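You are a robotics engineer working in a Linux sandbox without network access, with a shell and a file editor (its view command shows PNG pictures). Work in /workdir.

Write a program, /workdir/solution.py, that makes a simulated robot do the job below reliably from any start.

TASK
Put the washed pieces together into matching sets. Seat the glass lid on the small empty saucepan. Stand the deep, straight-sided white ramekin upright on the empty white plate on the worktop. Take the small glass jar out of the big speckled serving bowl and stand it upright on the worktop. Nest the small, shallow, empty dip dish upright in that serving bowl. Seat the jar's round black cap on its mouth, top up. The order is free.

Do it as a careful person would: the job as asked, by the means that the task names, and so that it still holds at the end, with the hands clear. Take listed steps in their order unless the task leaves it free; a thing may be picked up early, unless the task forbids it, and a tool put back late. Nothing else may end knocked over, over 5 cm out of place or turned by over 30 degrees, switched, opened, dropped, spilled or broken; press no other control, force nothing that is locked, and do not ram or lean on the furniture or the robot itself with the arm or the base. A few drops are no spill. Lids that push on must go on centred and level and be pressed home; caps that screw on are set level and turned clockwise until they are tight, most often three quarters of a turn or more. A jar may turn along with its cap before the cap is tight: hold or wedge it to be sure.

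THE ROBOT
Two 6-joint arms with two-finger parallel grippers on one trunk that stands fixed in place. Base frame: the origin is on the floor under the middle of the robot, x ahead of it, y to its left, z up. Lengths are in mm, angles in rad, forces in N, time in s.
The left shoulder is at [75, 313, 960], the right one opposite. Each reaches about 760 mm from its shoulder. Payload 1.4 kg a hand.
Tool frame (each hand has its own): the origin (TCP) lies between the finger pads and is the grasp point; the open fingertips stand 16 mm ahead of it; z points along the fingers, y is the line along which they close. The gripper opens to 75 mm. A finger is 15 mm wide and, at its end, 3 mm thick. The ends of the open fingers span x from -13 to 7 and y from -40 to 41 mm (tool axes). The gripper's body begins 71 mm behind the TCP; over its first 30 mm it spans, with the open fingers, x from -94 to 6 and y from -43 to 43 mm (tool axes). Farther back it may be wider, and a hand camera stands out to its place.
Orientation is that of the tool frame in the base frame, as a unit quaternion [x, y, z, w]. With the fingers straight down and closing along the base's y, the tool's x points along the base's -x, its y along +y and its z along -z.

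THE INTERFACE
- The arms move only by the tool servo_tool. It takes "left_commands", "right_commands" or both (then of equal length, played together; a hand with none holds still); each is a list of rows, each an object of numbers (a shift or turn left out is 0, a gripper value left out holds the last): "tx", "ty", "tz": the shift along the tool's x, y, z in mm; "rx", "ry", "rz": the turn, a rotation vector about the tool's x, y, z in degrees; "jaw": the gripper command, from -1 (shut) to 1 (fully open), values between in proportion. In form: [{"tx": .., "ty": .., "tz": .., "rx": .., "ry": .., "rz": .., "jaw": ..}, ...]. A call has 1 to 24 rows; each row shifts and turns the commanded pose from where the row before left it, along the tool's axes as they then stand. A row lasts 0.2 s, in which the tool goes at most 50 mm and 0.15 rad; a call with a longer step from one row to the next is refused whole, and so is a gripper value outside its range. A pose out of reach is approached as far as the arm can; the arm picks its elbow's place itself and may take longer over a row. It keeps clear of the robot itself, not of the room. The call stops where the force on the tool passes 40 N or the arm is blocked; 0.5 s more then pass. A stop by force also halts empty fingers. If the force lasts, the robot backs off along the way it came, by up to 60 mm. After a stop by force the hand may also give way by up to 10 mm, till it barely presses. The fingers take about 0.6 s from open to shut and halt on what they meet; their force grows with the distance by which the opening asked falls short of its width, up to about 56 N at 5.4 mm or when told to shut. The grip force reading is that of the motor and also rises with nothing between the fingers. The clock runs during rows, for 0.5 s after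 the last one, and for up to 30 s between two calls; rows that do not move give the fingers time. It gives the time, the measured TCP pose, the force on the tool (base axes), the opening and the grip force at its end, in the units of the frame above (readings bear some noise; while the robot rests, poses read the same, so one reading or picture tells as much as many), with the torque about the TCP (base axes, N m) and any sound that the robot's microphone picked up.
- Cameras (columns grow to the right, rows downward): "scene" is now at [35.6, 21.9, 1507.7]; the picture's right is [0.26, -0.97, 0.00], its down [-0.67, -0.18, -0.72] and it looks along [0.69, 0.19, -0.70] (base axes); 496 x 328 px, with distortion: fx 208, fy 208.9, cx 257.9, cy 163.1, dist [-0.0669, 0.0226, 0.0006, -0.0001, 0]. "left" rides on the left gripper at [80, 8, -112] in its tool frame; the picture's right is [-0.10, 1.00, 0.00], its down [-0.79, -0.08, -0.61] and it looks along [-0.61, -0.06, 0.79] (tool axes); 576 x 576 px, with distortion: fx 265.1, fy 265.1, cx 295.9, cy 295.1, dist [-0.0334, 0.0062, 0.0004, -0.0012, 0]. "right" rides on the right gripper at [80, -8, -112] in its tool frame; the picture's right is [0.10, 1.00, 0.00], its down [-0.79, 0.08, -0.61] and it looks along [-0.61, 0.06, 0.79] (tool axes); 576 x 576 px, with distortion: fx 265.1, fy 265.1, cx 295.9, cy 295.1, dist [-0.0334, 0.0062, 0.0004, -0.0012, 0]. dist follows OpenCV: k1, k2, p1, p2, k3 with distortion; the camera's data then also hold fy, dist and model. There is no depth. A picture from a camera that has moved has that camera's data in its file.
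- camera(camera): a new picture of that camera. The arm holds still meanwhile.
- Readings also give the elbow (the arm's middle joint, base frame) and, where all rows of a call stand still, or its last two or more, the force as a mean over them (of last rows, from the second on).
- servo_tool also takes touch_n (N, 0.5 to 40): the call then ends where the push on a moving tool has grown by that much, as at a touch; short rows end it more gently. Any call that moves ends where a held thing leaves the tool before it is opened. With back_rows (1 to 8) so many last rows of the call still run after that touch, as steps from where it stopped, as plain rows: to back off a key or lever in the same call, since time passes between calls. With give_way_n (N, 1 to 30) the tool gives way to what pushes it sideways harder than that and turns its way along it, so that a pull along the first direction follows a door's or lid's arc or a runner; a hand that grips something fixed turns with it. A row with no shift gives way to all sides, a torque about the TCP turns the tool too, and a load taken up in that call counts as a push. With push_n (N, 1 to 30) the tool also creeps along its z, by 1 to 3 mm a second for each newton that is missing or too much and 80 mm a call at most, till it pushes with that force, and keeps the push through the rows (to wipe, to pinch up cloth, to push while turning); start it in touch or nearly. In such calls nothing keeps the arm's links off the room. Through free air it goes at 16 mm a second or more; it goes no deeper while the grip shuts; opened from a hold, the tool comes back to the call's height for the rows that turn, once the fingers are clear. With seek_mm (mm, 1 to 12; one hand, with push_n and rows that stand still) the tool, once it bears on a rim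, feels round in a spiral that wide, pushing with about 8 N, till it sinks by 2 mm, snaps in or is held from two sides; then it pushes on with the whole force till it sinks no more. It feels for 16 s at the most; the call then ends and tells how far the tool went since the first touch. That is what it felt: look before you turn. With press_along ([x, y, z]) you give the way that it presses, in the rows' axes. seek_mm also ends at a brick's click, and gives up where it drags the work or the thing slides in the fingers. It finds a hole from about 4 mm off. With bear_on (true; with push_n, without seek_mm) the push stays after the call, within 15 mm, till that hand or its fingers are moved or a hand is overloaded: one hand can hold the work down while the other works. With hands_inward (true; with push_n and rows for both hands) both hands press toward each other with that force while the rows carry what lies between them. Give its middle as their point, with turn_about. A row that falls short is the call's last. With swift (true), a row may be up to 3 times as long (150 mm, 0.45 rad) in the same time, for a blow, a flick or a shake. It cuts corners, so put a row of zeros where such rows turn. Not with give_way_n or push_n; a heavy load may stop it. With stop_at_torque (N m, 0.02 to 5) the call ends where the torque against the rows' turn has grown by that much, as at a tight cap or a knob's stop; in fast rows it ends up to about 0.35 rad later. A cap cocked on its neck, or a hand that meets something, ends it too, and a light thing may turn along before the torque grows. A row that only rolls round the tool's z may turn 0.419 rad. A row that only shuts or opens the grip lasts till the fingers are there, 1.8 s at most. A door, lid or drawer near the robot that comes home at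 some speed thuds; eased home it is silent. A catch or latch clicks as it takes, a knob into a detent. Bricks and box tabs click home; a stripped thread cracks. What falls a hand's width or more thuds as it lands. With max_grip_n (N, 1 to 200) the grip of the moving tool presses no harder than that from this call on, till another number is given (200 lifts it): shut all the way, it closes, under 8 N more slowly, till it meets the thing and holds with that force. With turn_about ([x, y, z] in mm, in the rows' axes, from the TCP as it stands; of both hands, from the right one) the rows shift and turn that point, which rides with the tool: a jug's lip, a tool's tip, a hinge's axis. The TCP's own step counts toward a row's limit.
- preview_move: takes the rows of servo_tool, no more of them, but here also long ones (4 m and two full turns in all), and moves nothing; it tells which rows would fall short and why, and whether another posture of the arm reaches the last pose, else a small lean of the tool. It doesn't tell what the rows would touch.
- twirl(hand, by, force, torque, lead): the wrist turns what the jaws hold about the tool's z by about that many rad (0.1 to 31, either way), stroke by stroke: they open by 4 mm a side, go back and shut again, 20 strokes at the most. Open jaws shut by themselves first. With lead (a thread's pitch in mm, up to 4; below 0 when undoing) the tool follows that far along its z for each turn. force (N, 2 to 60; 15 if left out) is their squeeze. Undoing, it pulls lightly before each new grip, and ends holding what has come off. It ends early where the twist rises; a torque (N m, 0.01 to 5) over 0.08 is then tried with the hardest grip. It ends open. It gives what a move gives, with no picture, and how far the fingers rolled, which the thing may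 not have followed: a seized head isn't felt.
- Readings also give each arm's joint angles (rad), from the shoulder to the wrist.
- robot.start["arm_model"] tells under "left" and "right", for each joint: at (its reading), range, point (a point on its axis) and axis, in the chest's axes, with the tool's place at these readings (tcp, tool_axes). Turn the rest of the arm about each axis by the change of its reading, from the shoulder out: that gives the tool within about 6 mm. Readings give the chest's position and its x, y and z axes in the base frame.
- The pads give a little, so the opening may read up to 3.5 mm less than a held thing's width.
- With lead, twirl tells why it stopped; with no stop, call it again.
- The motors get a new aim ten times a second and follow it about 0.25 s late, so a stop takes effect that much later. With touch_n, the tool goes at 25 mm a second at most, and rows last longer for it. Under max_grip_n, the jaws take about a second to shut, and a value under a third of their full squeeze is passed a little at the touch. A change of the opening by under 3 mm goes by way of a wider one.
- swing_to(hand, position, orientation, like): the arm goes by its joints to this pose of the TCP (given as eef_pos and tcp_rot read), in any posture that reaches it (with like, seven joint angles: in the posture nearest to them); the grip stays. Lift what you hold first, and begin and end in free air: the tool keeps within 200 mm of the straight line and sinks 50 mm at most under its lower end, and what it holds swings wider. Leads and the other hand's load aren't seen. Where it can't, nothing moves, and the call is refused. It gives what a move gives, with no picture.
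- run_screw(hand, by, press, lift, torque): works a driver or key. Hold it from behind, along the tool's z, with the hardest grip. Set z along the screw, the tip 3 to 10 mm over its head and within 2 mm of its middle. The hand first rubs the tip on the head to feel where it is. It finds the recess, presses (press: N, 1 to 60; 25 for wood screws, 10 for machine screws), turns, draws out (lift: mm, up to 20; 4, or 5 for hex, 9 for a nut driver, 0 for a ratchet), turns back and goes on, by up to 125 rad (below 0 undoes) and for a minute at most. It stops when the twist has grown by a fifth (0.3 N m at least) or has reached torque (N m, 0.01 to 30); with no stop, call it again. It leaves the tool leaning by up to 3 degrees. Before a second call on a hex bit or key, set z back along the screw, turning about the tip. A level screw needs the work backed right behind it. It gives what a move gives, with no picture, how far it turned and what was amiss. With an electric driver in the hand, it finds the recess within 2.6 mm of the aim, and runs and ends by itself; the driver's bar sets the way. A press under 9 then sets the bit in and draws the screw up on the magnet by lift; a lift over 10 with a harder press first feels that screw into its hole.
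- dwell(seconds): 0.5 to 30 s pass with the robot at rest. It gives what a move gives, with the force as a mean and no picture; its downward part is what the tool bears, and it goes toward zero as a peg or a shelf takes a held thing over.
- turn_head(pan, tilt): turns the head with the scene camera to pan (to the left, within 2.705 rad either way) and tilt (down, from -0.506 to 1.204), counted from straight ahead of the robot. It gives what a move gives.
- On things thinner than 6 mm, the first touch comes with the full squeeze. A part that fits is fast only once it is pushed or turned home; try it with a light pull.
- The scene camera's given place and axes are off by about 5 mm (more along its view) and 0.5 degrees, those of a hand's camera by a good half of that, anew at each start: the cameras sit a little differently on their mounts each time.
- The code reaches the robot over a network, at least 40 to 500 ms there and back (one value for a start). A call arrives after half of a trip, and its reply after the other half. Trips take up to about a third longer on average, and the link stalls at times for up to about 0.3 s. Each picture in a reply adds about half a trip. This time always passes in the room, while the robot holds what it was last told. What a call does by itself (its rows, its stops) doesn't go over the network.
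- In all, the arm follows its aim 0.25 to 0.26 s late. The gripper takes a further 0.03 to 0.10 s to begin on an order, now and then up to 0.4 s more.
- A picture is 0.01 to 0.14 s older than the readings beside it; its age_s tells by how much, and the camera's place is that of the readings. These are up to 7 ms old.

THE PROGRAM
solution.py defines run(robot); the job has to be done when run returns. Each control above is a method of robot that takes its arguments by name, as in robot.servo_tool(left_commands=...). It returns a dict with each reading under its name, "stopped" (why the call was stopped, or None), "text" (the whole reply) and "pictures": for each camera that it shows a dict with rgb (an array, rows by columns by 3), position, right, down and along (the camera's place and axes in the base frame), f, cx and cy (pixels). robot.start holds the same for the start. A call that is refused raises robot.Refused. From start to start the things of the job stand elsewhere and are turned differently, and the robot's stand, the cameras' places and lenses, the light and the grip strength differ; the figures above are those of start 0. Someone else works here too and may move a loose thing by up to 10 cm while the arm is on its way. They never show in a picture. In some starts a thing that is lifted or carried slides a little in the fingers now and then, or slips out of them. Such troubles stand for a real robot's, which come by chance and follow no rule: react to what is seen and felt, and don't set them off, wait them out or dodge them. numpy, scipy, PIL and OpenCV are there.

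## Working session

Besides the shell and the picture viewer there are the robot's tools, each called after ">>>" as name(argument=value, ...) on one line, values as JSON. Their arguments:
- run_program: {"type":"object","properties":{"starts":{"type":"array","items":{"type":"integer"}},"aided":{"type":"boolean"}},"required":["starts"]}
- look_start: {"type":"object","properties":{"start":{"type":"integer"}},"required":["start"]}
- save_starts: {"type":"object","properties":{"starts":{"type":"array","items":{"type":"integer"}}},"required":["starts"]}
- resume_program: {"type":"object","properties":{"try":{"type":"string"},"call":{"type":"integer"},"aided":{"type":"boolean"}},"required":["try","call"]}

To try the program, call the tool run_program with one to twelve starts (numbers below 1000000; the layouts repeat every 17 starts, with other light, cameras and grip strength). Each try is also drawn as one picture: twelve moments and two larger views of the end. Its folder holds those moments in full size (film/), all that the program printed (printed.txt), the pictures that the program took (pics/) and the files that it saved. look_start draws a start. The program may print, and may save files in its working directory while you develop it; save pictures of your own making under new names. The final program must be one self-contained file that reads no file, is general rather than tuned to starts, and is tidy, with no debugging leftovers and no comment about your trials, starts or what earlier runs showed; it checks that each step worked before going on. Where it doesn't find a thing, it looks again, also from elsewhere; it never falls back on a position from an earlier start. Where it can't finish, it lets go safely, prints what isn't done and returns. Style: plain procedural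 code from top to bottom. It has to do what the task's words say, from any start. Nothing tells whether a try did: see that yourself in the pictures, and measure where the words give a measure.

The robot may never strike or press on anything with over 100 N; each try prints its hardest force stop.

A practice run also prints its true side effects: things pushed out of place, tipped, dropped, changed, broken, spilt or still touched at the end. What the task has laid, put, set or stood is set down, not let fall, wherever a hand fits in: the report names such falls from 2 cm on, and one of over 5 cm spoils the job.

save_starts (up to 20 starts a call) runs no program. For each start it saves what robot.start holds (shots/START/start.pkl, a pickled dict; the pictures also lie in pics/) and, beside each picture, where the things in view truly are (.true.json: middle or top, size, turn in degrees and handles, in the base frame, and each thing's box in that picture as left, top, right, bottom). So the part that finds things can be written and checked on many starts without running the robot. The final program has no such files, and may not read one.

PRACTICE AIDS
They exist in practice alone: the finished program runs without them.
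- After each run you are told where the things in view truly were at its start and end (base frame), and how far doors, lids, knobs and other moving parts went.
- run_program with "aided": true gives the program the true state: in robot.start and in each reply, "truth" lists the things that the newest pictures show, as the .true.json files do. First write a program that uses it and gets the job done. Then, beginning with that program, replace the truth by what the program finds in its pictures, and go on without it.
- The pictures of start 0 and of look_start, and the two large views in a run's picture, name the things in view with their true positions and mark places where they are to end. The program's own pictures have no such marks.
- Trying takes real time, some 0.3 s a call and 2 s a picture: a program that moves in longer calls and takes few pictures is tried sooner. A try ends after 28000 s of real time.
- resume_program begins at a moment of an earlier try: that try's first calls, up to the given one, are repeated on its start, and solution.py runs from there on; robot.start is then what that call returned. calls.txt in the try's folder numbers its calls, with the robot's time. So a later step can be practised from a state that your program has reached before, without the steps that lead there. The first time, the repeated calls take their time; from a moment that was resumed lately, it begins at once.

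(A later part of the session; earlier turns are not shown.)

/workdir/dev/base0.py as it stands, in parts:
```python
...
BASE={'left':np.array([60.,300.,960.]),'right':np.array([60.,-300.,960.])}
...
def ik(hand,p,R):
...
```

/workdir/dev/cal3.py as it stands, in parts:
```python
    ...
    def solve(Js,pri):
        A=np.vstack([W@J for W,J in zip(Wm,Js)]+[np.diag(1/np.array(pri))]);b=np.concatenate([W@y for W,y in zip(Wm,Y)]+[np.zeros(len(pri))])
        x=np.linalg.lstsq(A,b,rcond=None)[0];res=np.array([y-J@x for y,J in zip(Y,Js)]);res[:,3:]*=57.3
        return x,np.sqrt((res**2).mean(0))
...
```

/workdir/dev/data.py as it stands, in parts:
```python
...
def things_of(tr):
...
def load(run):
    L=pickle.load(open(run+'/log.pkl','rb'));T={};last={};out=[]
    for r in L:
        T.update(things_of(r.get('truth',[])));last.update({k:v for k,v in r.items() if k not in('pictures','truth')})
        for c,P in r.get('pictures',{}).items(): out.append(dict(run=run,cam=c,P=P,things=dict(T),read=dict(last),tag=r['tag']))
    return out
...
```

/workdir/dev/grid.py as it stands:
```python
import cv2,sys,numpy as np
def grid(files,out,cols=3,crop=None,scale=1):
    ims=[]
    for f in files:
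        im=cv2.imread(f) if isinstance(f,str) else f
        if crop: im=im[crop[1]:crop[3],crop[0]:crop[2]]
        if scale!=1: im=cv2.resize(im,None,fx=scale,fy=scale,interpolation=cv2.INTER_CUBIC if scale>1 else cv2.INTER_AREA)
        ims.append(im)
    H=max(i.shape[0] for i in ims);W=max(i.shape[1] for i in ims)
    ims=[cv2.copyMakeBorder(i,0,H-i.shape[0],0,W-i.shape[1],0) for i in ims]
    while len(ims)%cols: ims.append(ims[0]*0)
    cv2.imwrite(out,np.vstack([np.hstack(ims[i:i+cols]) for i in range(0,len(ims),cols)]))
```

View /tmp/a.png

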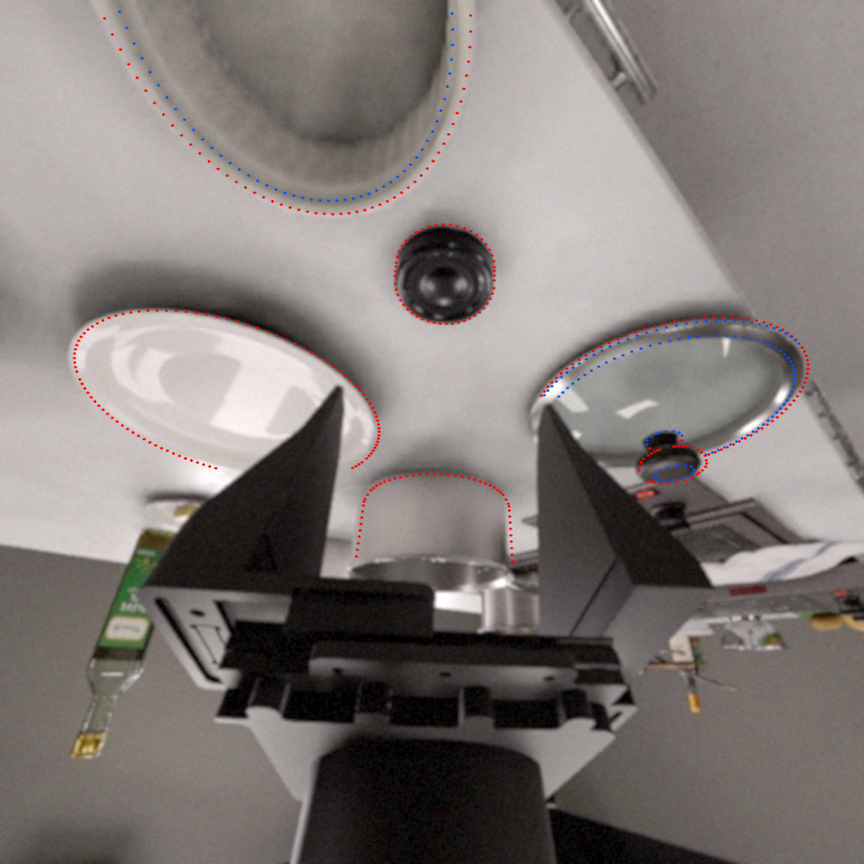

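```bash
cd /workdir/dev; cat > lays.py <<'E'
import json,pickle,numpy as np
from data import things_of
def layout(s):
    tr=[]
    for c in ['scene','left','right']: tr+=json.load(open(f'/workdir/shots/{s}/pics/000_{c}.true.json'))['things']
    return {k:v[0] for k,v in things_of(tr).items()},{t['name']:t for t in tr}
if __name__=='__main__':
  for s in range(17):
    T,A=layout(s);w=A.get('right worktop',{}).get('centre')
    print(s,' '.join(f"{k}({T[k][0]:.0f},{T[k][1]:.0f})" for k in ['lid','pan','ramekin','plate','cap','dish','bowl'] if k in T),'top',w and w[:2],'hy',A['small saucepan']['yaw'], 'rpan',round(min(np.hypot(T['pan'][0]-60,T['pan'][1]-y) for y in(300,-300))))
E
python lays.py
```

```text
0 lid(478,327) pan(686,329) ramekin(440,50) plate(630,95) cap(450,140) dish(410,-134) bowl(630,-125) top None hy 90.0 rpan 627
1 lid(470,200) pan(677,199) ramekin(434,-140) plate(630,-5) cap(450,40) dish(433,-298) bowl(630,-225) top None hy 91.0 rpan 626
2 lid(470,300) pan(724,322) ramekin(424,28) plate(630,95) cap(450,140) dish(430,-102) bowl(630,-125) top None hy 99.0 rpan 664
3 lid(431,70) pan(685,55) ramekin(399,-226) plate(630,-155) cap(450,-110) dish(453,-430) bowl(630,-375) top None hy 94.0 rpan 671
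4 lid(448,236) pan(697,206) ramekin(420,-93) plate(630,-5) cap(450,40) dish(441,-237) bowl(630,-225) top None hy 88.0 rpan 644
5 lid(371,218) pan(625,192) ramekin(409,-96) plate(580,-5) cap(400,40) dish(397,-290) bowl(580,-225) top None hy 90.0 rpan 575
6 lid(441,286) pan(694,280) ramekin(429,-35) plate(630,45) cap(450,90) dish(398,-254) bowl(630,-175) top None hy 76.0 rpan 634
7 lid(452,242) pan(675,192) ramekin(463,-64) plate(630,-5) cap(450,40) dish(418,-219) bowl(630,-225) top None hy 90.0 rpan 624
8 lid(462,215) pan(684,172) ramekin(422,-121) plate(661,-51) cap(450,-10) dish(460,-290) bowl(630,-275) top None hy 82.0 rpan 637
9 lid(420,200) pan(625,192) ramekin(415,-53) plate(580,-5) cap(400,40) dish(370,-217) bowl(580,-225) top None hy 90.0 rpan 575
10 lid(471,47) pan(730,28) ramekin(479,-251) plate(680,-205) cap(500,-160) dish(446,-481) bowl(680,-425) top None hy 90.0 rpan 723
11 lid(443,160) pan(675,142) ramekin(411,-100) plate(630,-55) cap(450,-10) dish(390,-261) bowl(630,-275) top None hy 90.0 rpan 635
12 lid(445,197) pan(675,142) ramekin(413,-111) plate(630,-55) cap(450,-10) dish(404,-259) bowl(630,-275) top None hy 90.0 rpan 635
13 lid(449,213) pan(675,192) ramekin(423,-81) plate(630,-5) cap(450,40) dish(424,-294) bowl(630,-225) top None hy 90.0 rpan 624
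14 lid(435,179) pan(695,178) ramekin(397,-102) plate(630,-55) cap(450,-10) dish(434,-234) bowl(630,-275) top None hy 90.0 rpan 647
15 lid(453,273) pan(675,242) ramekin(445,-7) plate(630,45) cap(450,90) dish(405,-131) bowl(630,-175) top None hy 90.0 rpan 618
16 lid(471,311) pan(675,242) ramekin(441,-28) plate(630,45) cap(450,90) dish(425,-188) bowl(630,-175) top None hy 90.0 rpan 618
```

```bash
cd /workdir/dev; python - <<'E'
from data import *
from grid import grid
ims=[]
for run in ['004_start0','005_start3','005_start8','005_start15','006_start14','006_start6']:
    D=[D for D in load('../runs/'+run) if D['cam']=='scene'];print(run,[d['tag'] for d in D])
    ims.append(D[1]['P']['rgb'][:,:,::-1].copy())
grid(ims,'/tmp/a.png',2,scale=1.6)
E
```

```text
004_start0 ['start', 'scene']
005_start3 ['start', 'scene', 'pic hand']
005_start8 ['start', 'scene', 'pic hand']
005_start15 ['start', 'scene', 'pic hand']
006_start14 ['start', 'scene']
006_start6 ['start', 'scene']
```

View /tmp/a.png

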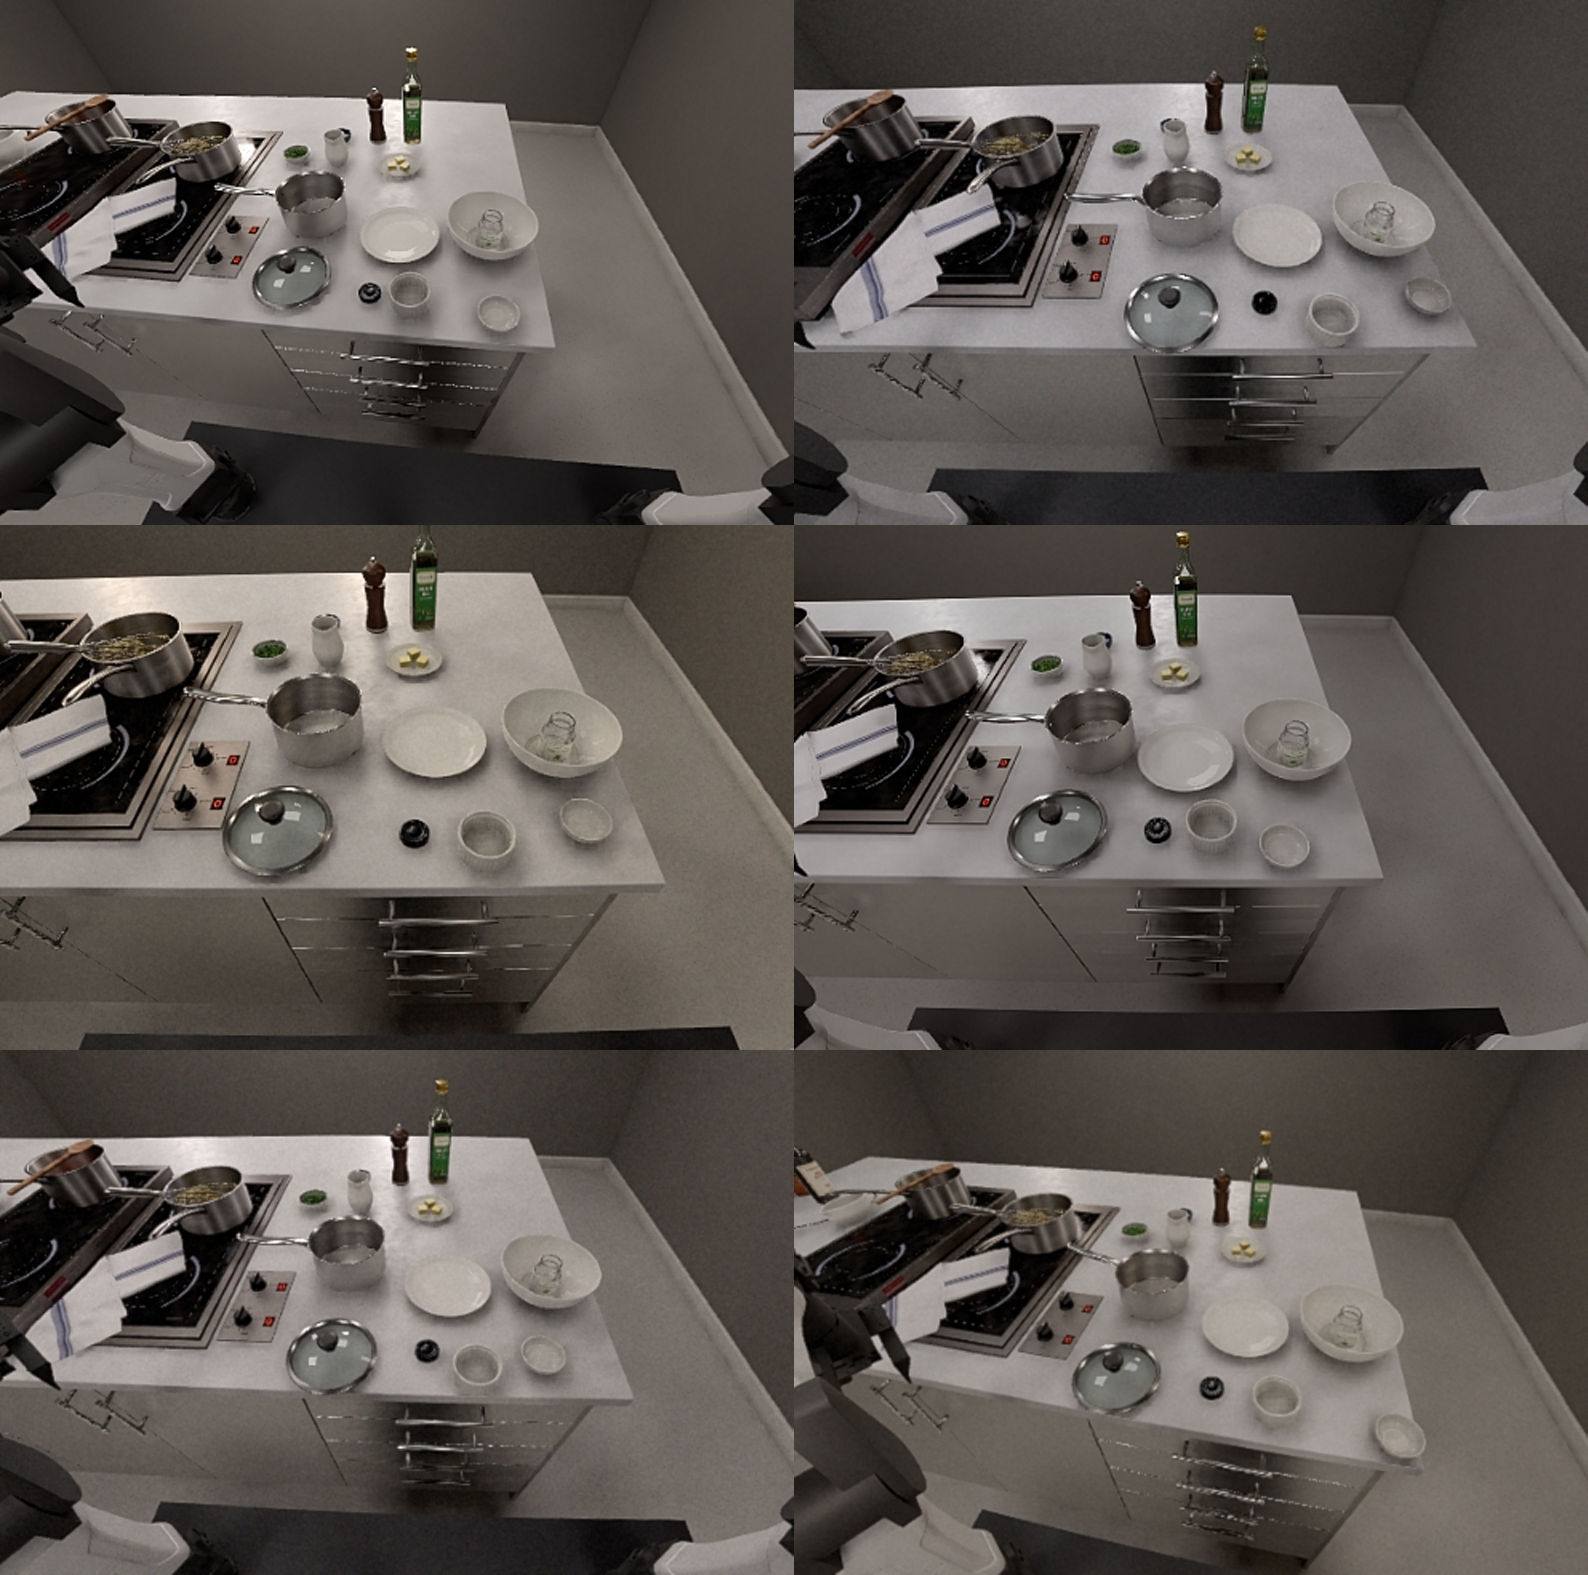

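```bash
cd /workdir/dev; cat > an6c.py <<'E'
import pickle,numpy as np,cv2
from base0 import ik,BASE,Rot
np.set_printoptions(precision=1,suppress=True,linewidth=220)
def frame(shift=(0,0,0),turn=(0,0,0)):
    T=np.eye(4);T[:3,:3]=cv2.Rodrigues(np.array(turn,float))[0];T[:3,3]=shift;return T
def chain(h,q):
    return frame(BASE[h],(0,0,q[0]))@frame((20,0,0),(0,q[1],0))@frame((0,0,264),(0,q[2]-.2402,0))@frame((0,0,252.2),(0,q[3]+.2402,0))@frame((0,0,74),(-q[4],0,0))@frame((0,0,0),(0,0,q[5]))@frame((44,0,166.4))
def rd(r,h):
    a=np.array(r[h+'_joint angles']);s=1 if h=='right' else -1
    return np.array([s*a[0],a[1],a[3],a[4],s*(np.pi/2-a[5]),s*a[6]])
for run in ['004_start0','005_start3','006_start14','006_start6']:
    L=[r for r in pickle.load(open(f'../runs/{run}/log.pkl','rb')) if 'left_eef_pos' in r]
    for h in BASE:
        E=[]
        for r in L:
            T=chain(h,rd(r,h));R=Rot.from_quat(r[h+'_tcp_rot']).as_matrix()
            E.append(np.r_[T[:3,3]-r[h+'_eef_pos'],1000*Rot.from_matrix(T[:3,:3]@R.T).as_rotvec()])
        print(run,h,np.mean(E,0),np.abs(E).max(0))
for run,h in [('006_start14','right'),('006_start6','left')]:
    L=[r for r in pickle.load(open(f'../runs/{run}/log.pkl','rb')) if 'left_eef_pos' in r and r['cmd']]
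    Q=np.array([rd(r,h) for r in L]);C=np.array([ik(h,*r['cmd'][h])[1] for r in L]);d=np.diff(Q,axis=0)*1000;e=(Q-C)[1:]*1000
    for j in range(6):
        up=e[d[:,j]>3.5,j];dn=e[d[:,j]<-3.5,j];print(run,j,'up',np.percentile(up,[10,50,90]),'down',np.percentile(dn,[10,50,90]),len(up),len(dn))
print(L[5]['text'])
E
python an6c.py
```

```text
004_start0 left [-0.1  0.1 -0.1  0.1 -0.2  0.1] [0.3 0.4 0.8 2.5 2.8 1.7]
004_start0 right [-0.  -0.   0.  -0.3  0.2  0.1] [0.7 0.6 1.  2.1 2.7 2. ]
005_start3 left [ 0.   0.  -0.2  0.2 -0.  -0.3] [0.4 0.4 0.9 1.9 3.4 2. ]
005_start3 right [ 0.  -0.  -0.2 -0.3 -0.2  0.1] [0.5 0.5 0.7 2.  2.6 2.8]
006_start14 left [-0.1  0.  -0.1 -0.3 -0.   0.9] [0.5 0.3 0.9 2.9 2.5 3. ]
006_start14 right [-0.   0.  -0.1  0.   0.4  0.3] [0.6 0.5 0.9 2.8 3.5 3.1]
006_start6 left [ 0.   0.1 -0.1 -0.2  0.   0.4] [0.6 0.6 1.  1.9 3.  2.9]
006_start6 right [ 0.   0.  -0.1 -0.5  0.5  0.7] [0.4 0.5 0.6 2.6 2.8 2.6]
006_start14 0 up [-6.3 -4.6 -3.4] down [-1.4  3.4  4.8] 10 12
006_start14 1 up [-18.4 -12.2  -5.8] down [ 9.9 16.8 20.4] 12 12
006_start14 2 up [-18.2  -7.7   0.1] down [-6.9  9.2 16.2] 18 23
006_start14 3 up [-10.4  -6.6   5.2] down [ 0.5  7.5 10.7] 21 20
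006_start14 4 up [-7.9 -5.4 -4. ] down [0.3 2.5 6.3] 6 3
006_start14 5 up [-8.2 -6.5 -0.9] down [4.1 6.5 8.2] 9 13
006_start6 0 up [-4.7 -3.6 -0.8] down [1.1 3.9 5.9] 9 12
006_start6 1 up [-13.7  -7.4  -6. ] down [12.1 15.3 17.8] 11 11
006_start6 2 up [-11.6  -8.2  -4.6] down [ 4.1  6.9 10.9] 18 18
006_start6 3 up [-8.7 -6.1 -3.5] down [ 4.6  6.7 11. ] 16 17
006_start6 4 up [-10.4  -5.5   1.3] down [-1.4  3.3  6.3] 5 5
006_start6 5 up [-8.2 -7.5 -5.6] down [2.8 4.6 8. ] 9 14
time: 14.1
left_eef_pos: [440.9, 95.9, 998.6]
left_tcp_rot: [0.235, 0.949, -0.05, 0.205]
left_wrist_force: [4.0, -2.5, 2.4]
left_moment: [0.04, 0.04, 0.06]
left_opening: 75.0
left_grip_force: 0.0
left_joint angles: [0.492, 0.4, 0.0, 1.281, 1.033, 1.576, 0.007]
left_elbow: [168.1, 242.0, 1203.0]
right_eef_pos: [228.9, -559.4, 1075.2]
right_tcp_rot: [0.45, 0.869, -0.1, 0.182]
right_wrist_force: [0.6, 0.7, -1.9]
right_moment: [0.0, 0.07, 0.0]
right_opening: 75.0
right_grip_force: 0.0
right_joint angles: [-0.991, -0.014, 0.0, 1.466, 1.272, 1.566, -0.035]
right_elbow: [69.1, -312.9, 1224.2]
left joints allow a turn about the tool's z of: [2.094, -2.094]
chest position: [0.1, -0.1, 959.9]
chest axes: [[1.0, 0.0, 0.0], [0.0, 1.0, 0.0], [0.0, 0.0, 1.0]]
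head pan, tilt: [0.187, 0.745]
```

```bash
cd /workdir/dev; cat > p1.py <<'E'
"""Puts the washed pieces together: lid on pan, ramekin on plate, jar out and capped, dish in bowl.

All the pieces are bodies of revolution. Their outlines are fitted to the edges in every picture, and
one Gaussian belief holds where they are and how far the arms and cameras are off their readings.
Lengths are in mm, angles in rad unless named otherwise, and poses are 4 x 4 matrices.
"""
import cv2
import numpy as np
from numpy.linalg import inv, norm

TOP = 900.0
SIDE = {'left': 1, 'right': -1}

# Half sections (radius, height, 1 where the corner shows as a crease), from the foot outward and up.
PROFILES = {
    'bowl': [(0, 0, 0), (39, 0, 0), (46.5, 5, 0), (70.3, 20.4, 0), (87.8, 38, 0), (100.9, 61, 0),
             (105.8, 83.5, 1), (105, 85, 0), (103.2, 85, 0), (102.3, 83.8, 1), (96.5, 61, 0), (84, 40, 0),
             (67, 23, 0), (42, 8, 0), (0, 7, 0)],
    'plate': [(0, 0, 0), (60, 0, 0), (69, 3.5, 0), (86, 9.2, 0), (100.2, 18.6, 1), (99.2, 20, 0), (96, 19, 0),
              (85, 12.5, 0), (62, 7, 0), (0, 7, 0)],
    'pan': [(0, 0, 0), (75, 0, 0), (81, 2.5, 0), (84, 9, 0), (84, 88, 0), (87.5, 92.3, 1), (86.3, 93.7, 0),
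            (84, 91, 0), (82, 87, 1), (81.5, 5, 0), (0, 4, 0)],
    'lid': [(0, 0, 0), (78, 0, 0), (79, 7, 0), (89.5, 7.2, 0), (89.9, 10.5, 1), (82, 13.7, 1), (50, 23.5, 0),
            (11.5, 31.5, 1), (9.5, 37.5, 0), (11, 43.5, 0), (18.8, 47.7, 0), (20.7, 52, 0), (20.2, 55.2, 0),
            (17, 57.3, 0), (12, 58, 1), (0, 58, 0)],
    'cap': [(0, 0, 0), (25.2, 0, 0), (24.7, 11, 0), (23, 12.5, 0), (0, 12.5, 0)],
    'ramekin': [(0, 0, 0), (41.3, 0, 0), (42.7, 2, 0), (43.8, 36, 0), (45, 37.3, 0), (45, 44.8, 1),
                (43.9, 46, 0), (41.6, 46, 0), (40.6, 44.7, 1), (38.5, 6, 0), (0, 5, 0)],
    'dish': [(0, 0, 0), (24, 0, 0), (27.5, 3, 0), (35.2, 10, 0), (39.3, 16.5, 0), (42.4, 28.8, 1), (41.7, 30, 0),
             (40.3, 30, 0), (39.6, 28.8, 1), (36.5, 17.5, 0), (32.5, 11.5, 0), (23, 5, 0), (0, 4, 0)],
    'jar': [(0, 0, 0), (27.5, 0, 0), (30, 4, 0), (30, 53, 1), (29.7, 58, 0), (27, 65, 0), (24.2, 70, 1),
            (22.8, 76, 0), (23, 80, 0), (22.2, 85.2, 1), (20, 86, 0), (0, 86, 0)],
}
# What each loose piece can rest on besides the worktop: that thing, the height there, the room to the sides.
SEATS = {'lid': ('pan', 86.5, 8), 'ramekin': ('plate', 8, 45), 'dish': ('bowl', 7, 30), 'jar': ('bowl', 7, 25),
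         'cap': ('jar', 76, 6)}

# Edges of the right hand's fingers as its camera sees them: side, then (x, y beyond the pad, z) in tool axes.
FINGER_EDGES = [(-1, [(8.7, 2.1, 7.7), (7.7, 6.6, -14.2), (8.0, 22.0, -51.6), (6.4, 23.2, -68.2)]),
                (1, [(8.0, 1.9, 7.8), (8.6, 5.6, -15.8), (8.2, 22.8, -55.6)]),
                (-1, [(-9.0, 0, 11.3), (-43.9, 0, -44.6)]), (1, [(-9.8, 0, 11.9), (-47.2, 0, -42.5)])]
FINGER_HULL = np.array([(5, -2, 19), (5, 5, 19), (-11, -2, 15), (-11, 5, 15), (10, -2, 8), (10, 9, -15),
                        (10, -2, -65), (10, 25, -53), (10, 25, -65), (-60, -2, -60), (-60, 25, -60)], float)

# The belief: six numbers for each entry, with their spread before anything is seen.
SPREADS = {'scene': [4, 4, 6, .008, .008, .008]}
for side in SIDE:
    SPREADS[side, 'joints'] = [.012, .025, .025, .04, .015, .015]
    SPREADS[side, 'tool'] = [3, 3, 3, .025, .025, .025]
    SPREADS[side, 'flex'] = [2, 2, 2, .007, .007, .007]
    SPREADS[side, 'mount'] = [2.2, 2.2, 2.2, .005, .005, .005]
STANDING = [6, 6, .3, .002, .002, .002]
SPREADS.update({name: STANDING for name in PROFILES})
SLOT = {key: slice(6 * i, 6 * i + 6) for i, key in enumerate(SPREADS)}
OUTLINE_ERROR = np.diag(np.square([.3, .3, .4, .006, .006, .006]))

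belief, arms, things, shapes, worktop = {}, {}, {}, {}, {}


# ---------------------------------------------------------------- poses and the arm

def frame(shift=(0, 0, 0), turn=(0, 0, 0)):
    pose = np.eye(4)
    pose[:3, :3] = cv2.Rodrigues(np.array(turn, float))[0]
    pose[:3, 3] = shift
    return pose


def twist(pose):
    return np.r_[pose[:3, 3], cv2.Rodrigues(pose[:3, :3].copy())[0].ravel()]


def carry_points(pose, points):
    return points @ pose[:3, :3].T + pose[:3, 3]


def tool_frame(place, heading, tilt, lean=0):
    """A tool that points down, is tilted away from the robot and leant sideways (degrees)."""
    return (frame(place, (0, 0, np.radians(heading))) @ frame(turn=(np.radians(lean), 0, 0))
            @ frame(turn=(0, -np.radians(tilt), 0)) @ np.diag([-1., 1, -1, 1]))


def shoulder(hand):
    return np.array([60., 300 * SIDE[hand], 960])


def forward(hand, q):
    return (frame(shoulder(hand), (0, 0, q[0])) @ frame((20, 0, 0), (0, q[1], 0))
            @ frame((0, 0, 264), (0, q[2] - .2402, 0)) @ frame((0, 0, 252.2), (0, q[3] + .2402, 0))
            @ frame((0, 0, 74), (-q[4], 0, 0)) @ frame(turn=(0, 0, q[5])) @ frame((44, 0, 166.4)))


def inverse(hand, pose):
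    """The joint angles for a tool pose, and the span from shoulder to wrist that it needs."""
    across, along = pose[:3, 0], pose[:3, 2]
    wrist = pose[:3, 3] - 166.4 * along - 44 * across - shoulder(hand)
    base = np.arctan2(wrist[1], wrist[0])
    out = np.array([np.cos(base), np.sin(base), 0])
    pitch = np.arctan2(along @ out, along[2]) % (2 * np.pi)
    ahead, up = wrist @ out - 20 - 74 * np.sin(pitch), wrist[2] - 74 * np.cos(pitch)
    span = np.hypot(ahead, up)
    bend = np.arccos(np.clip((span ** 2 - 264 ** 2 - 252.2 ** 2) / (2 * 264 * 252.2), -1, 1))
    upper = np.arctan2(ahead, up) - np.arctan2(252.2 * np.sin(bend), 264 + 252.2 * np.cos(bend))
    unrolled = out * np.cos(pitch) - (0, 0, np.sin(pitch))
    return np.array([base, upper, bend + .2402, pitch - upper - bend - .2402,
                     np.arcsin(np.clip(along[1] * out[0] - along[0] * out[1], -1, 1)),
                     np.arctan2(np.linalg.det([unrolled, across, along]), unrolled @ across)]), span


# ---------------------------------------------------------------- the belief

def offset(key, state=None):
    values = (belief['mean'] if state is None else state)[SLOT[key]]
    return frame(values[:3], values[3:])


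def tool_pose(hand, state=None, joints=None):
    """Where the tool truly is, at the present joint readings or at given ones."""
    state = belief['mean'] if state is None else state
    joints = arms[hand]['joints'] + arms[hand]['slack'] if joints is None else joints
    return (forward(hand, joints + state[SLOT[hand, 'joints']])
            @ offset((hand, 'tool'), state) @ offset((hand, 'flex'), state))


def thing_pose(name, state=None):
    thing = things[name]
    base = tool_pose(thing['hand'], state) if thing['hand'] else frame(thing['at'])
    return base @ offset(name, state) @ thing['grip']


def place_of(name):
    return thing_pose(name)[:3, 3]


def camera_pose(view, state=None):
    camera = view['camera']
    if camera == 'scene':
        return view['given'] @ offset('scene', state)
    return tool_pose(camera, state) @ arms[camera]['mount'] @ offset((camera, 'mount'), state)


def seen_pose(view, name, state):
    pose = tool_pose(view['camera'], state) if name == 'fingers' else thing_pose(name, state)
    return inv(camera_pose(view, state)) @ pose


def forget(key, keep=0.0, spread=None):
    """Lets an entry of the belief fall back toward zero and toward its spread."""
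    slot = SLOT[key]
    belief['mean'][slot] *= keep
    belief['cov'][slot] *= keep
    belief['cov'][:, slot] *= keep
    loosen(key, np.sqrt(1 - keep ** 2) * np.array(SPREADS[key] if spread is None else spread))


def loosen(key, spread):
    belief['cov'][SLOT[key], SLOT[key]] += np.diag(np.square(spread))


def set_standing(name, place, on=None, spread=STANDING):
    things[name] = {'hand': None, 'at': np.array(place, float), 'grip': np.eye(4), 'on': on}
    forget(name, spread=spread)


# ---------------------------------------------------------------- shapes

def make_shape(profile):
    radius, height, crease = np.array(profile, float).T
    normal = np.c_[np.diff(height), -np.diff(radius)]
    solid = np.zeros((int(4 * height.max()) + 321, int(4 * radius.max()) + 161), np.uint8)
    cv2.fillPoly(solid, [np.round(64 * np.c_[radius, height + 40]).astype(np.int32)], 1, shift=4)
    field = (cv2.distanceTransform(1 - solid, cv2.DIST_L2, 5) - cv2.distanceTransform(solid, cv2.DIST_L2, 5)) / 4
    return {'r': radius, 'z': height, 'crease': crease > 0, 'normal': normal / norm(normal, axis=1)[:, None],
            'field': field, 'radius': radius.max(), 'height': height.max()}


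def distance(shape, points):
    """How far points (in the thing's own axes) are from its surface, up to about 40 mm."""
    field = shape['field']
    row = np.clip(4 * points[..., 2] + 160.5, 0, field.shape[0] - 1).astype(int)
    column = np.minimum(4 * np.hypot(points[..., 0], points[..., 1]) + .5, field.shape[1] - 1).astype(int)
    return field[row, column]


def hidden(shape, points, eye, slack):
    length = norm(eye - points, axis=1)
    ray = (eye - points) / length[:, None]
    middle, reach = np.array([0, 0, shape['height'] / 2]), np.hypot(shape['radius'], shape['height'] / 2)
    closest = ((middle - points) * ray).sum(1)
    near = (norm(points + closest[:, None] * ray - middle, axis=1) < reach) & (closest > -reach)
    steps = np.clip(closest[near, None] + np.arange(-reach, reach, 1.5), 1.5, length[near, None])
    result = np.zeros(len(points), bool)
    result[near] = (distance(shape, points[near, None] + steps[..., None] * ray[near, None]) < slack).any(1)
    return result


def contour(shape, eye, gap):
    """Points and tangents of the silhouettes and creases that are seen from the eye."""
    r, z, n = shape['r'], shape['z'], shape['normal']
    away, bearing = np.hypot(eye[0], eye[1]) + 1e-6, np.arctan2(eye[1], eye[0])
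    found = []
    for i in range(1, len(r) - 1):
        count = max(12, int(2 * np.pi * r[i] / gap))
        angle = (np.arange(count) + .5) * 2 * np.pi / count
        before, after = (n[j, 0] * (away * np.cos(angle) - r[i]) + n[j, 1] * (eye[2] - z[i]) for j in (i - 1, i))
        convex = n[i - 1, 0] * n[i, 1] > n[i - 1, 1] * n[i, 0]
        angle = bearing + angle[(before * after < 0) & convex | shape['crease'][i] & ((before > 0) | (after > 0))]
        cos, sin = np.cos(angle), np.sin(angle)
        found.append(np.c_[r[i] * cos, r[i] * sin, z[i] + 0 * cos, -sin, cos, 0 * cos])
    for i in np.flatnonzero(n[:, 0] > .05):
        grazing = (r[i] - n[i, 1] * (eye[2] - z[i]) / n[i, 0]) / away
        count = round(np.hypot(r[i + 1] - r[i], z[i + 1] - z[i]) / gap)
        if abs(grazing) < 1 and count:
            share = (np.arange(count) + .5) / count
            radius, height = r[i] + share * (r[i + 1] - r[i]), z[i] + share * (z[i + 1] - z[i])
            for angle in (bearing + np.arccos(grazing), bearing - np.arccos(grazing)):
                cos, sin = np.cos(angle), np.sin(angle)
                tangent = np.tile([-n[i, 1] * cos, -n[i, 1] * sin, n[i, 0]], (count, 1))
                found.append(np.c_[radius * cos, radius * sin, height, tangent])
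    found = np.vstack(found)
    found = found[~hidden(shape, found[:, :3], eye, -.45)]
    return found[:, :3], found[:, 3:]


def finger_contour(hand):
    points, tangents = [], []
    for side, corners in FINGER_EDGES:
        corners = (np.array(corners) + (0, arms[hand]['opening'] / 2, 0)) * (1, -side * SIDE[hand], 1)
        for start, end in zip(corners, corners[1:]):
            points.append(start + np.linspace(.1, .9, 12)[:, None] * (end - start))
            tangents.append(np.tile((end - start) / norm(end - start), (12, 1)))
    return np.vstack(points), np.vstack(tangents)


# ---------------------------------------------------------------- pictures

def project(view, points):
    lens = view['picture']
    k1, k2, p1, p2 = lens['dist'][:4]
    depth = np.maximum(points[..., 2], 1e-3)
    x, y = points[..., 0] / depth, points[..., 1] / depth
    square = np.minimum(x * x + y * y, 9)
    gain = 1 + k1 * square + k2 * square ** 2
    pixels = np.stack([lens['f'] * (x * gain + 2 * p1 * x * y + p2 * (square + 2 * x * x)) + lens['cx'],
                       lens['fy'] * (y * gain + 2 * p2 * x * y + p1 * (square + 2 * y * y)) + lens['cy']], -1)
    pixels[(depth < 20) | (square > 3.5)] = -1e4
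    return pixels


def sample(image, pixels):
    flat = pixels.astype(np.float32).reshape(len(pixels), -1, 2)
    values = cv2.remap(image, flat, None, cv2.INTER_LINEAR)
    return values.reshape(pixels.shape[:-1] + image.shape[2:])


def given_pose(picture):
    pose = frame(picture['position'])
    left, _, right = np.linalg.svd(np.array([picture['right'], picture['down'], picture['along']], float).T)
    pose[:3, :3] = left @ right
    return pose


def make_view(camera, picture):
    """A picture with its colour gradients, its edge directions and the part that the hand leaves free."""
    rgb = picture['rgb'].astype(np.float32)
    grey = rgb.mean(2)
    mixed = cv2.GaussianBlur(rgb, (0, 0), .8) @ np.float32([[1 / 3, .5, .7], [1 / 3, .5, -.7], [1 / 3, -1, 0]])
    level = 8 * (cv2.GaussianBlur(grey, (0, 0), 8)[..., None] + 25)
    gx, gy = cv2.Sobel(mixed, -1, 1, 0) / level, cv2.Sobel(mixed, -1, 0, 1) / level
    energy = (gx * gx + gy * gy).sum(2)
    noise = 4 * np.median(energy) + .004 ** 2
    scale = energy + noise + .7 * cv2.GaussianBlur(energy, (0, 0), 3)
    free = np.zeros(grey.shape, np.float32)
    free[4:-4, 4:-4] = 1
    view = {'camera': camera, 'picture': picture, 'given': given_pose(picture), 'grey': grey, 'gx': gx, 'gy': gy,
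            'noise': noise, 'free': free}
    if camera in arms:
        to_camera = inv(arms[camera]['mount'] @ offset((camera, 'mount')))
        for side in (-1, 1):
            hull = (FINGER_HULL + (0, arms[camera]['opening'] / 2, 0)) * (1, side, 1)
            pixels = project(view, carry_points(to_camera, hull))
            cv2.fillConvexPoly(free, cv2.convexHull(np.round(pixels).astype(np.int32)), 0)
        free[378:, 60:520] = 0
    view['lines'] = np.dstack([(gx * gx - gy * gy).sum(2), (2 * gx * gy).sum(2)]) * (free / scale)[..., None]
    return view


def agreement(lines, pixels, normal):
    """How well the picture's edges run along an outline: 1 along it, -1 across it."""
    found = sample(lines, pixels)
    return found[..., 0] * (normal[:, 0] ** 2 - normal[:, 1] ** 2) + found[..., 1] * 2 * normal[:, 0] * normal[:, 1]


def outlines(view, state, names, spacing=4):
    """The visible outline of each thing in the picture, and how it shifts with a twist of that thing."""
    focal = view['picture']['f']
    poses = {name: seen_pose(view, name, state) for name in {*things, *names}}
    result = {}
    for name in names:
        pose = poses[name]
        if name == 'fingers':
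            gap, (points, tangents) = 3, finger_contour(view['camera'])
        else:
            gap = max(1.5, spacing * norm(pose[:3, 3]) / focal)
            points, tangents = contour(shapes[name], inv(pose)[:3, 3], gap)
            keep = sample(view['free'], project(view, carry_points(pose, points))[:, None])[:, 0] > .99
            for other in things:
                if other != name:
                    back = inv(poses[other])
                    keep[keep] = ~hidden(shapes[other], carry_points(back @ pose, points[keep]), back[:3, 3], .3)
            points, tangents = points[keep], tangents[keep]
        if len(points) < 8:
            continue
        seen = carry_points(pose, points)
        pixels = project(view, seen)
        shift = np.stack([100 * (project(view, seen + .01 * axis) - pixels) for axis in pose[:3, :3].T], 2)
        run = np.einsum('pij,pj->pi', shift, tangents)
        length = norm(run, axis=1) + 1e-9
        result[name] = {'pixels': pixels, 'normal': run[:, ::-1] * (1, -1) / length[:, None],
                        'shift': np.dstack([shift, np.cross(points[:, None], shift)]),
                        'weight': np.minimum(length * gap / spacing, 1), 'blur': .3 * focal / seen[:, 2]}
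    return result


def edges_near(view, outline, reach):
    """Offsets and strengths of the edges that run beside each point of an outline."""
    steps = np.arange(-reach, reach + .01, .5)
    normal = outline['normal'][:, None]
    tangent = normal[..., ::-1] * (-1, 1)
    pixels = (outline['pixels'][:, None] + steps[:, None] * normal)[:, :, None]
    pixels = pixels + np.array([[-1.5], [0], [1.5]]) * tangent[:, None]
    gx, gy = sample(view['gx'], pixels).mean(2), sample(view['gy'], pixels).mean(2)
    across, along = (((gx * way[..., :1] + gy * way[..., 1:]) ** 2).sum(2) for way in (normal, tangent))
    size = np.sqrt(across)
    before, here, after = size[:, :-2], size[:, 1:-1], size[:, 2:]
    peak = (here >= before) & (here > after)
    offsets = steps[1:-1] + .25 * peak * (before - after) / np.minimum(before - 2 * here + after, -1e-9)
    around = cv2.GaussianBlur(across, (0, 1), sigmaX=5, borderType=cv2.BORDER_REPLICATE)
    strength = np.maximum(across - 2 * along, 0) / (across + view['noise'] + .7 * around)
    return offsets, strength[:, 1:-1] * peak


def slopes(view, names):
    """How each thing's pose in the camera changes with the belief."""
    state, camera = belief['mean'], view['camera']
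    result = {}
    for name in names:
        back = inv(seen_pose(view, name, state))
        result[name] = np.zeros((6, len(state)))
        for key, slot in SLOT.items():
            if key in (name, camera) or key[0] == camera:
                for i in range(slot.start, slot.stop):
                    moved = state.copy()
                    moved[i] += 1e-4
                    result[name][:, i] = twist(back @ seen_pose(view, name, moved)) / 1e-4
    return result


def rough_fit(view, state, cov, names, slope):
    """Draws many guesses about a state and keeps the one whose outlines lie best on the edges."""
    values, vectors = np.linalg.eigh(cov)
    draws = np.random.default_rng(0).standard_normal((2500, len(state))) @ (vectors * np.sqrt(abs(values))).T
    draws[0] = 0
    for scale, blur in ((1.2, 2.5), (.45, 1.8), (.2, 1.2)):
        lines = cv2.GaussianBlur(view['lines'], (0, 0), blur)
        score = np.zeros(len(draws))
        for name, outline in outlines(view, state, names, 8).items():
            moves = scale * draws @ slope[name].T @ outline['shift'].reshape(-1, 6).T
            pixels = outline['pixels'] + moves.reshape(len(draws), -1, 2)
            score += agreement(lines, pixels, outline['normal']) @ outline['weight']
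        state = state + scale * draws[score.argmax()]
    return state


def fine_fit(view, state, names, slope, widths):
    """Pulls the outlines onto the edges. Gives the new belief, each outline's support and an overall score."""
    prior = inv(belief['cov'])
    for width in widths:
        found = outlines(view, state, names)
        edges = {name: edges_near(view, outline, 3 * width + 2) for name, outline in found.items()}
        step = np.zeros(len(state))
        for _ in range(5):
            stiffness, pull = prior.copy(), prior @ (belief['mean'] - state)
            support, score = {}, 0
            for name, outline in found.items():
                offsets, strength = edges[name]
                rows = np.einsum('pi,pij->pj', outline['normal'], outline['shift'])
                sigma = np.hypot(width, outline['blur'])
                miss = (offsets - (rows @ (slope[name] @ step))[:, None]) / sigma[:, None]
                votes = strength * np.exp(-.5 * miss ** 2)
                total = votes.sum(1) + 1e-9
                matched = outline['weight'] * total / (total + .15)
                weighted = rows.T * .3 * matched / sigma ** 2
                local = weighted @ rows
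                damped = slope[name].T @ inv(np.eye(6) + local @ OUTLINE_ERROR)
                stiffness += damped @ local @ slope[name]
                pull += damped @ weighted @ ((votes * offsets).sum(1) / total)
                support[name] = (matched.sum() / outline['weight'].sum(), outline['weight'].sum())
                score += matched.sum()
            step = np.linalg.solve(stiffness, pull)
        state = state + step
    change = state - belief['mean']
    return {'mean': state, 'cov': inv(stiffness), 'support': support, 'score': score - .5 * change @ prior @ change}


def fit(view, wanted=()):
    """The belief that best explains a picture, tried from the present one and from a wide search."""
    names = list(things)
    slope = slopes(view, names)
    state = rough_fit(view, belief['mean'], belief['cov'], [n for n in names if not things[n]['hand']], slope)
    for name in wanted:
        own = np.zeros_like(belief['cov'])
        own[SLOT[name], SLOT[name]] = belief['cov'][SLOT[name], SLOT[name]]
        state = rough_fit(view, state, own, [name], slope)
    fits = [fine_fit(view, start, names, slope, (2.5, 1.5, .9)) for start in (belief['mean'], state)]
    return max(fits, key=lambda result: result['score'])


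def adopt(result):
    belief['mean'], belief['cov'] = result['mean'], (result['cov'] + result['cov'].T) / 2


def calibrate_mount(view):
    """Finds how the hand's camera sits on its mount from where the open fingers show."""
    slope = slopes(view, ['fingers'])
    adopt(fine_fit(view, belief['mean'], ['fingers'], slope, (8, 6, 4, 2.5, 1.5, 1)))


def read(reply):
    """Takes the arms' readings from a reply, and follows the play in the first joint."""
    for hand, arm in arms.items():
        angle, flip = reply[hand + '_joint angles'], -SIDE[hand]
        joints = np.array([flip * angle[0], angle[1], angle[3], angle[4], flip * (np.pi / 2 - angle[5]),
                           flip * angle[6]])
        change = joints - arm.get('joints', joints)
        arm['slack'][0] = np.clip(arm['slack'][0] - change[0], -.003, .003)
        arm['joints'], arm['opening'] = joints, reply[hand + '_opening']


def begin(start):
    for table in (belief, arms, things, worktop):
        table.clear()
    shapes.update({name: make_shape(profile) for name, profile in PROFILES.items()})
    belief['cov'] = np.diag(np.square(np.concatenate(list(SPREADS.values()))))
    belief['mean'] = np.zeros(len(belief['cov']))
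    arms.update({hand: {'slack': np.zeros(6), 'way': np.zeros(6)} for hand in SIDE})
    read(start)
    for hand, arm in arms.items():
        arm['aim'], arm['looked'] = arm['joints'].copy(), forward(hand, arm['joints'])
        arm['mount'] = inv(arm['looked']) @ given_pose(start['pictures'][hand])
        calibrate_mount(make_view(hand, start['pictures'][hand]))


def drift(hand):
    """What was known of the arm's bending fades with the way that it has gone since its last picture."""
    pose = forward(hand, arms[hand]['joints'])
    gone = twist(inv(arms[hand]['looked']) @ pose)
    forget((hand, 'flex'), np.exp(-(norm(gone[:3]) + 150 * norm(gone[3:]) + 3) / 250))
    arms[hand]['looked'] = pose
E
cat > off.py <<'E'
# offline helpers
import pickle,sys,time,numpy as np,cv2
from data import things_of
from grid import grid
np.set_printoptions(precision=1,suppress=True,linewidth=220)
def draw(S,view,state=None,k=1.5,names=None):
    im=(255*(view['picture']['rgb'][:,:,::-1]/255.)**0.75).astype(np.uint8);im=cv2.resize(im,None,fx=k,fy=k,interpolation=cv2.INTER_CUBIC)
    for o in S.outlines(view,S.belief['mean'] if state is None else state,names or list(S.things)).values():
        for v in o['pixels']: cv2.circle(im,tuple(np.round(((v+.5)*k-.5)*16).astype(int)),12,(0,0,255),-1,cv2.LINE_AA,4)
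    return im
E
cat > t1.py <<'E'
from off import *
import p1 as S
run=sys.argv[1]
L=pickle.load(open(f'../runs/{run}/log.pkl','rb'));S.begin(L[0]);T={};ims=[]
print({h:S.belief['mean'][S.SLOT[h,'mount']][:3] for h in S.SIDE})
for r in L:
    T.update(things_of(r.get('truth',[])))
    if 'left_eef_pos' in r:S.read(r)
    if r['tag']=='start':continue
    for c,P in r.get('pictures',{}).items():
        if c=='scene' and not S.things:
            for k,(p,_) in T.items():S.set_standing(k,p+np.r_[np.random.default_rng(len(k)).normal(0,3,2),0])
        for k in T:
            if k in S.things and np.linalg.norm(S.place_of(k)-T[k][0])>25: S.set_standing(k,T[k][0])
        t0=time.time()
        if c!='scene':S.drift(c)
        v=S.make_view(c,P);c0=S.camera_pose(v);res=S.fit(v);S.adopt(res)
        d=S.twist(np.linalg.inv(c0)@S.camera_pose(v))
        print(c[:2],r['tag'][:8],f'{time.time()-t0:.1f}s',d[:3],np.degrees(d[3:]),' '.join(f'{k[:3]} {a:.2f}/{b:.0f}' for k,(a,b) in res['support'].items()))
        ims.append(draw(S,v)[:600])
print({k:(S.place_of(k)-T[k][0]) for k in T})
grid([ims[i] for i in np.linspace(1,len(ims)-1,4).astype(int)],'/tmp/a.png',2)
E
python t1.py 005_start3
```

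```text
{'left': array([ 1.1, -2.3,  7.9]), 'right': array([ 2.5, -0.1, -0.3])}
sc scene 0.2s [ 0.9 -0.   3.8] [-0.   0.2  0.2] lid 0.64/123 pan 0.63/82 ram 0.61/64 pla 0.79/36 jar 0.53/30 dis 0.65/41 bow 0.74/94 cap 0.81/12
ri pic dip  0.3s [-0.3 -1.1  0.8] [ 1.6  0.  -1.4] ram 0.58/85 pla 0.75/51 jar 0.64/25 dis 0.81/129 bow 0.68/173
ri pic dip  0.2s [-0.1  2.7 -1.3] [0.2 0.  0.2] ram 0.67/31 pla 0.73/39 jar 0.70/10 dis 0.80/162 bow 0.67/102
ri pic dip  0.2s [ 0.9 -4.2  0.9] [-0.8 -0.8 -0.3] pla 0.78/15 jar 0.68/86 dis 0.81/142 bow 0.66/246
ri pic dip  0.3s [-2.4  0.2 -0.2] [ 0.5  0.5 -0. ] lid 0.71/60 ram 0.59/121 pla 0.65/13 jar 0.60/53 dis 0.80/142 bow 0.72/181
ri pic dip  0.3s [ 0.  -0.4 -0.3] [ 0.3 -0.1 -0.1] pla 0.74/50 jar 0.63/64 dis 0.81/150 bow 0.68/214
ri pic gree 0.2s [-1.3  1.2  0.4] [ 0.  -0.1 -0.2] pla 0.67/52 jar 0.71/114 bow 0.66/319
ri pic gree 0.3s [-1. -0.  1.] [ 0.3  0.  -0.2] pla 0.62/23 jar 0.68/147 bow 0.62/412
ri pic gree 0.2s [-0.3  0.1 -0.5] [-0.  -0.1  0. ] pla 0.65/50 jar 0.74/99 bow 0.65/275
ri pic side 0.3s [-1.5  1.4 -0.8] [ 0.2 -0.1 -0.4] lid 0.63/14 pan 0.66/174 pla 0.78/101 jar 0.64/60 bow 0.66/133
ri pic rame 0.3s [-1.7 -1.5 -0.2] [-0.1 -0.  -0.1] lid 0.67/169 pan 0.58/32 ram 0.56/195 pla 0.70/80 jar 0.57/35 dis 0.77/99 bow 0.68/123 cap 0.80/28
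ri pic rame 0.3s [ 0.2  0.  -1.9] [ 0.1 -0.1 -0.1] lid 0.65/161 pan 0.64/114 ram 0.57/170 pla 0.71/61 jar 0.71/66 dis 0.81/46 bow 0.75/154 cap 0.81/26
le pic smal 0.3s [-0.1 -0.1  1.5] [ 1.1 -0.6  0.3] lid 0.72/322 pan 0.59/118 ram 0.72/98 pla 0.78/58 dis 0.73/52 bow 0.70/31 cap 0.82/26
le pic smal 0.4s [ 1.4 -2.   1.3] [ 0.2 -0.3  0.1] lid 0.77/408 pan 0.52/80 ram 0.67/98 pla 0.73/74 jar 0.59/11 dis 0.81/23 bow 0.73/74 cap 0.81/29
le pic smal 0.3s [ 0.  -0.4 -1.1] [ 0.1 -0.1  0. ] lid 0.71/234 pan 0.59/169 ram 0.73/98 pla 0.70/101 jar 0.59/20 dis 0.71/51 bow 0.69/120 cap 0.81/28
le pic smal 0.2s [ 1.4 -1.2  1.9] [-0.3 -0.7 -0.2] pan 0.66/240 pla 0.79/74 jar 0.57/28 bow 0.72/96
ri pic hand 0.2s [-1.3 -0.6 -1.1] [ 0.   0.1 -0.3] lid 0.70/150 pan 0.62/143 pla 0.69/48
le pic hand 0.3s [ 0.7  1.6 -1.6] [ 0.5 -0.2 -0.2] pan 0.76/31 ram 0.80/42 pla 0.79/20 jar 0.61/23 dis 0.71/60 bow 0.68/152
sc pic hand 0.2s [-0.6 -0.1 -0.2] [-0.  0. -0.] lid 0.52/123 pan 0.44/82 ram 0.59/63 pla 0.45/36 jar 0.21/30 dis 0.54/41 bow 0.27/94 cap 0.82/12
{'lid': array([-2.1, -2.5, -0.1]), 'pan': array([-2.2, -3.5,  0.1]), 'ramekin': array([-3.5, -3. ,  0. ]), 'plate': array([-2.5, -3.7, -0.1]), 'jar': array([-4.2, -5. , -0.1]), 'dish': array([-4.8, -3.5, -0.1]), 'bowl': array([-5. , -5. ,  0.3]), 'cap': array([-2.7, -3.2, -0.1])}
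```

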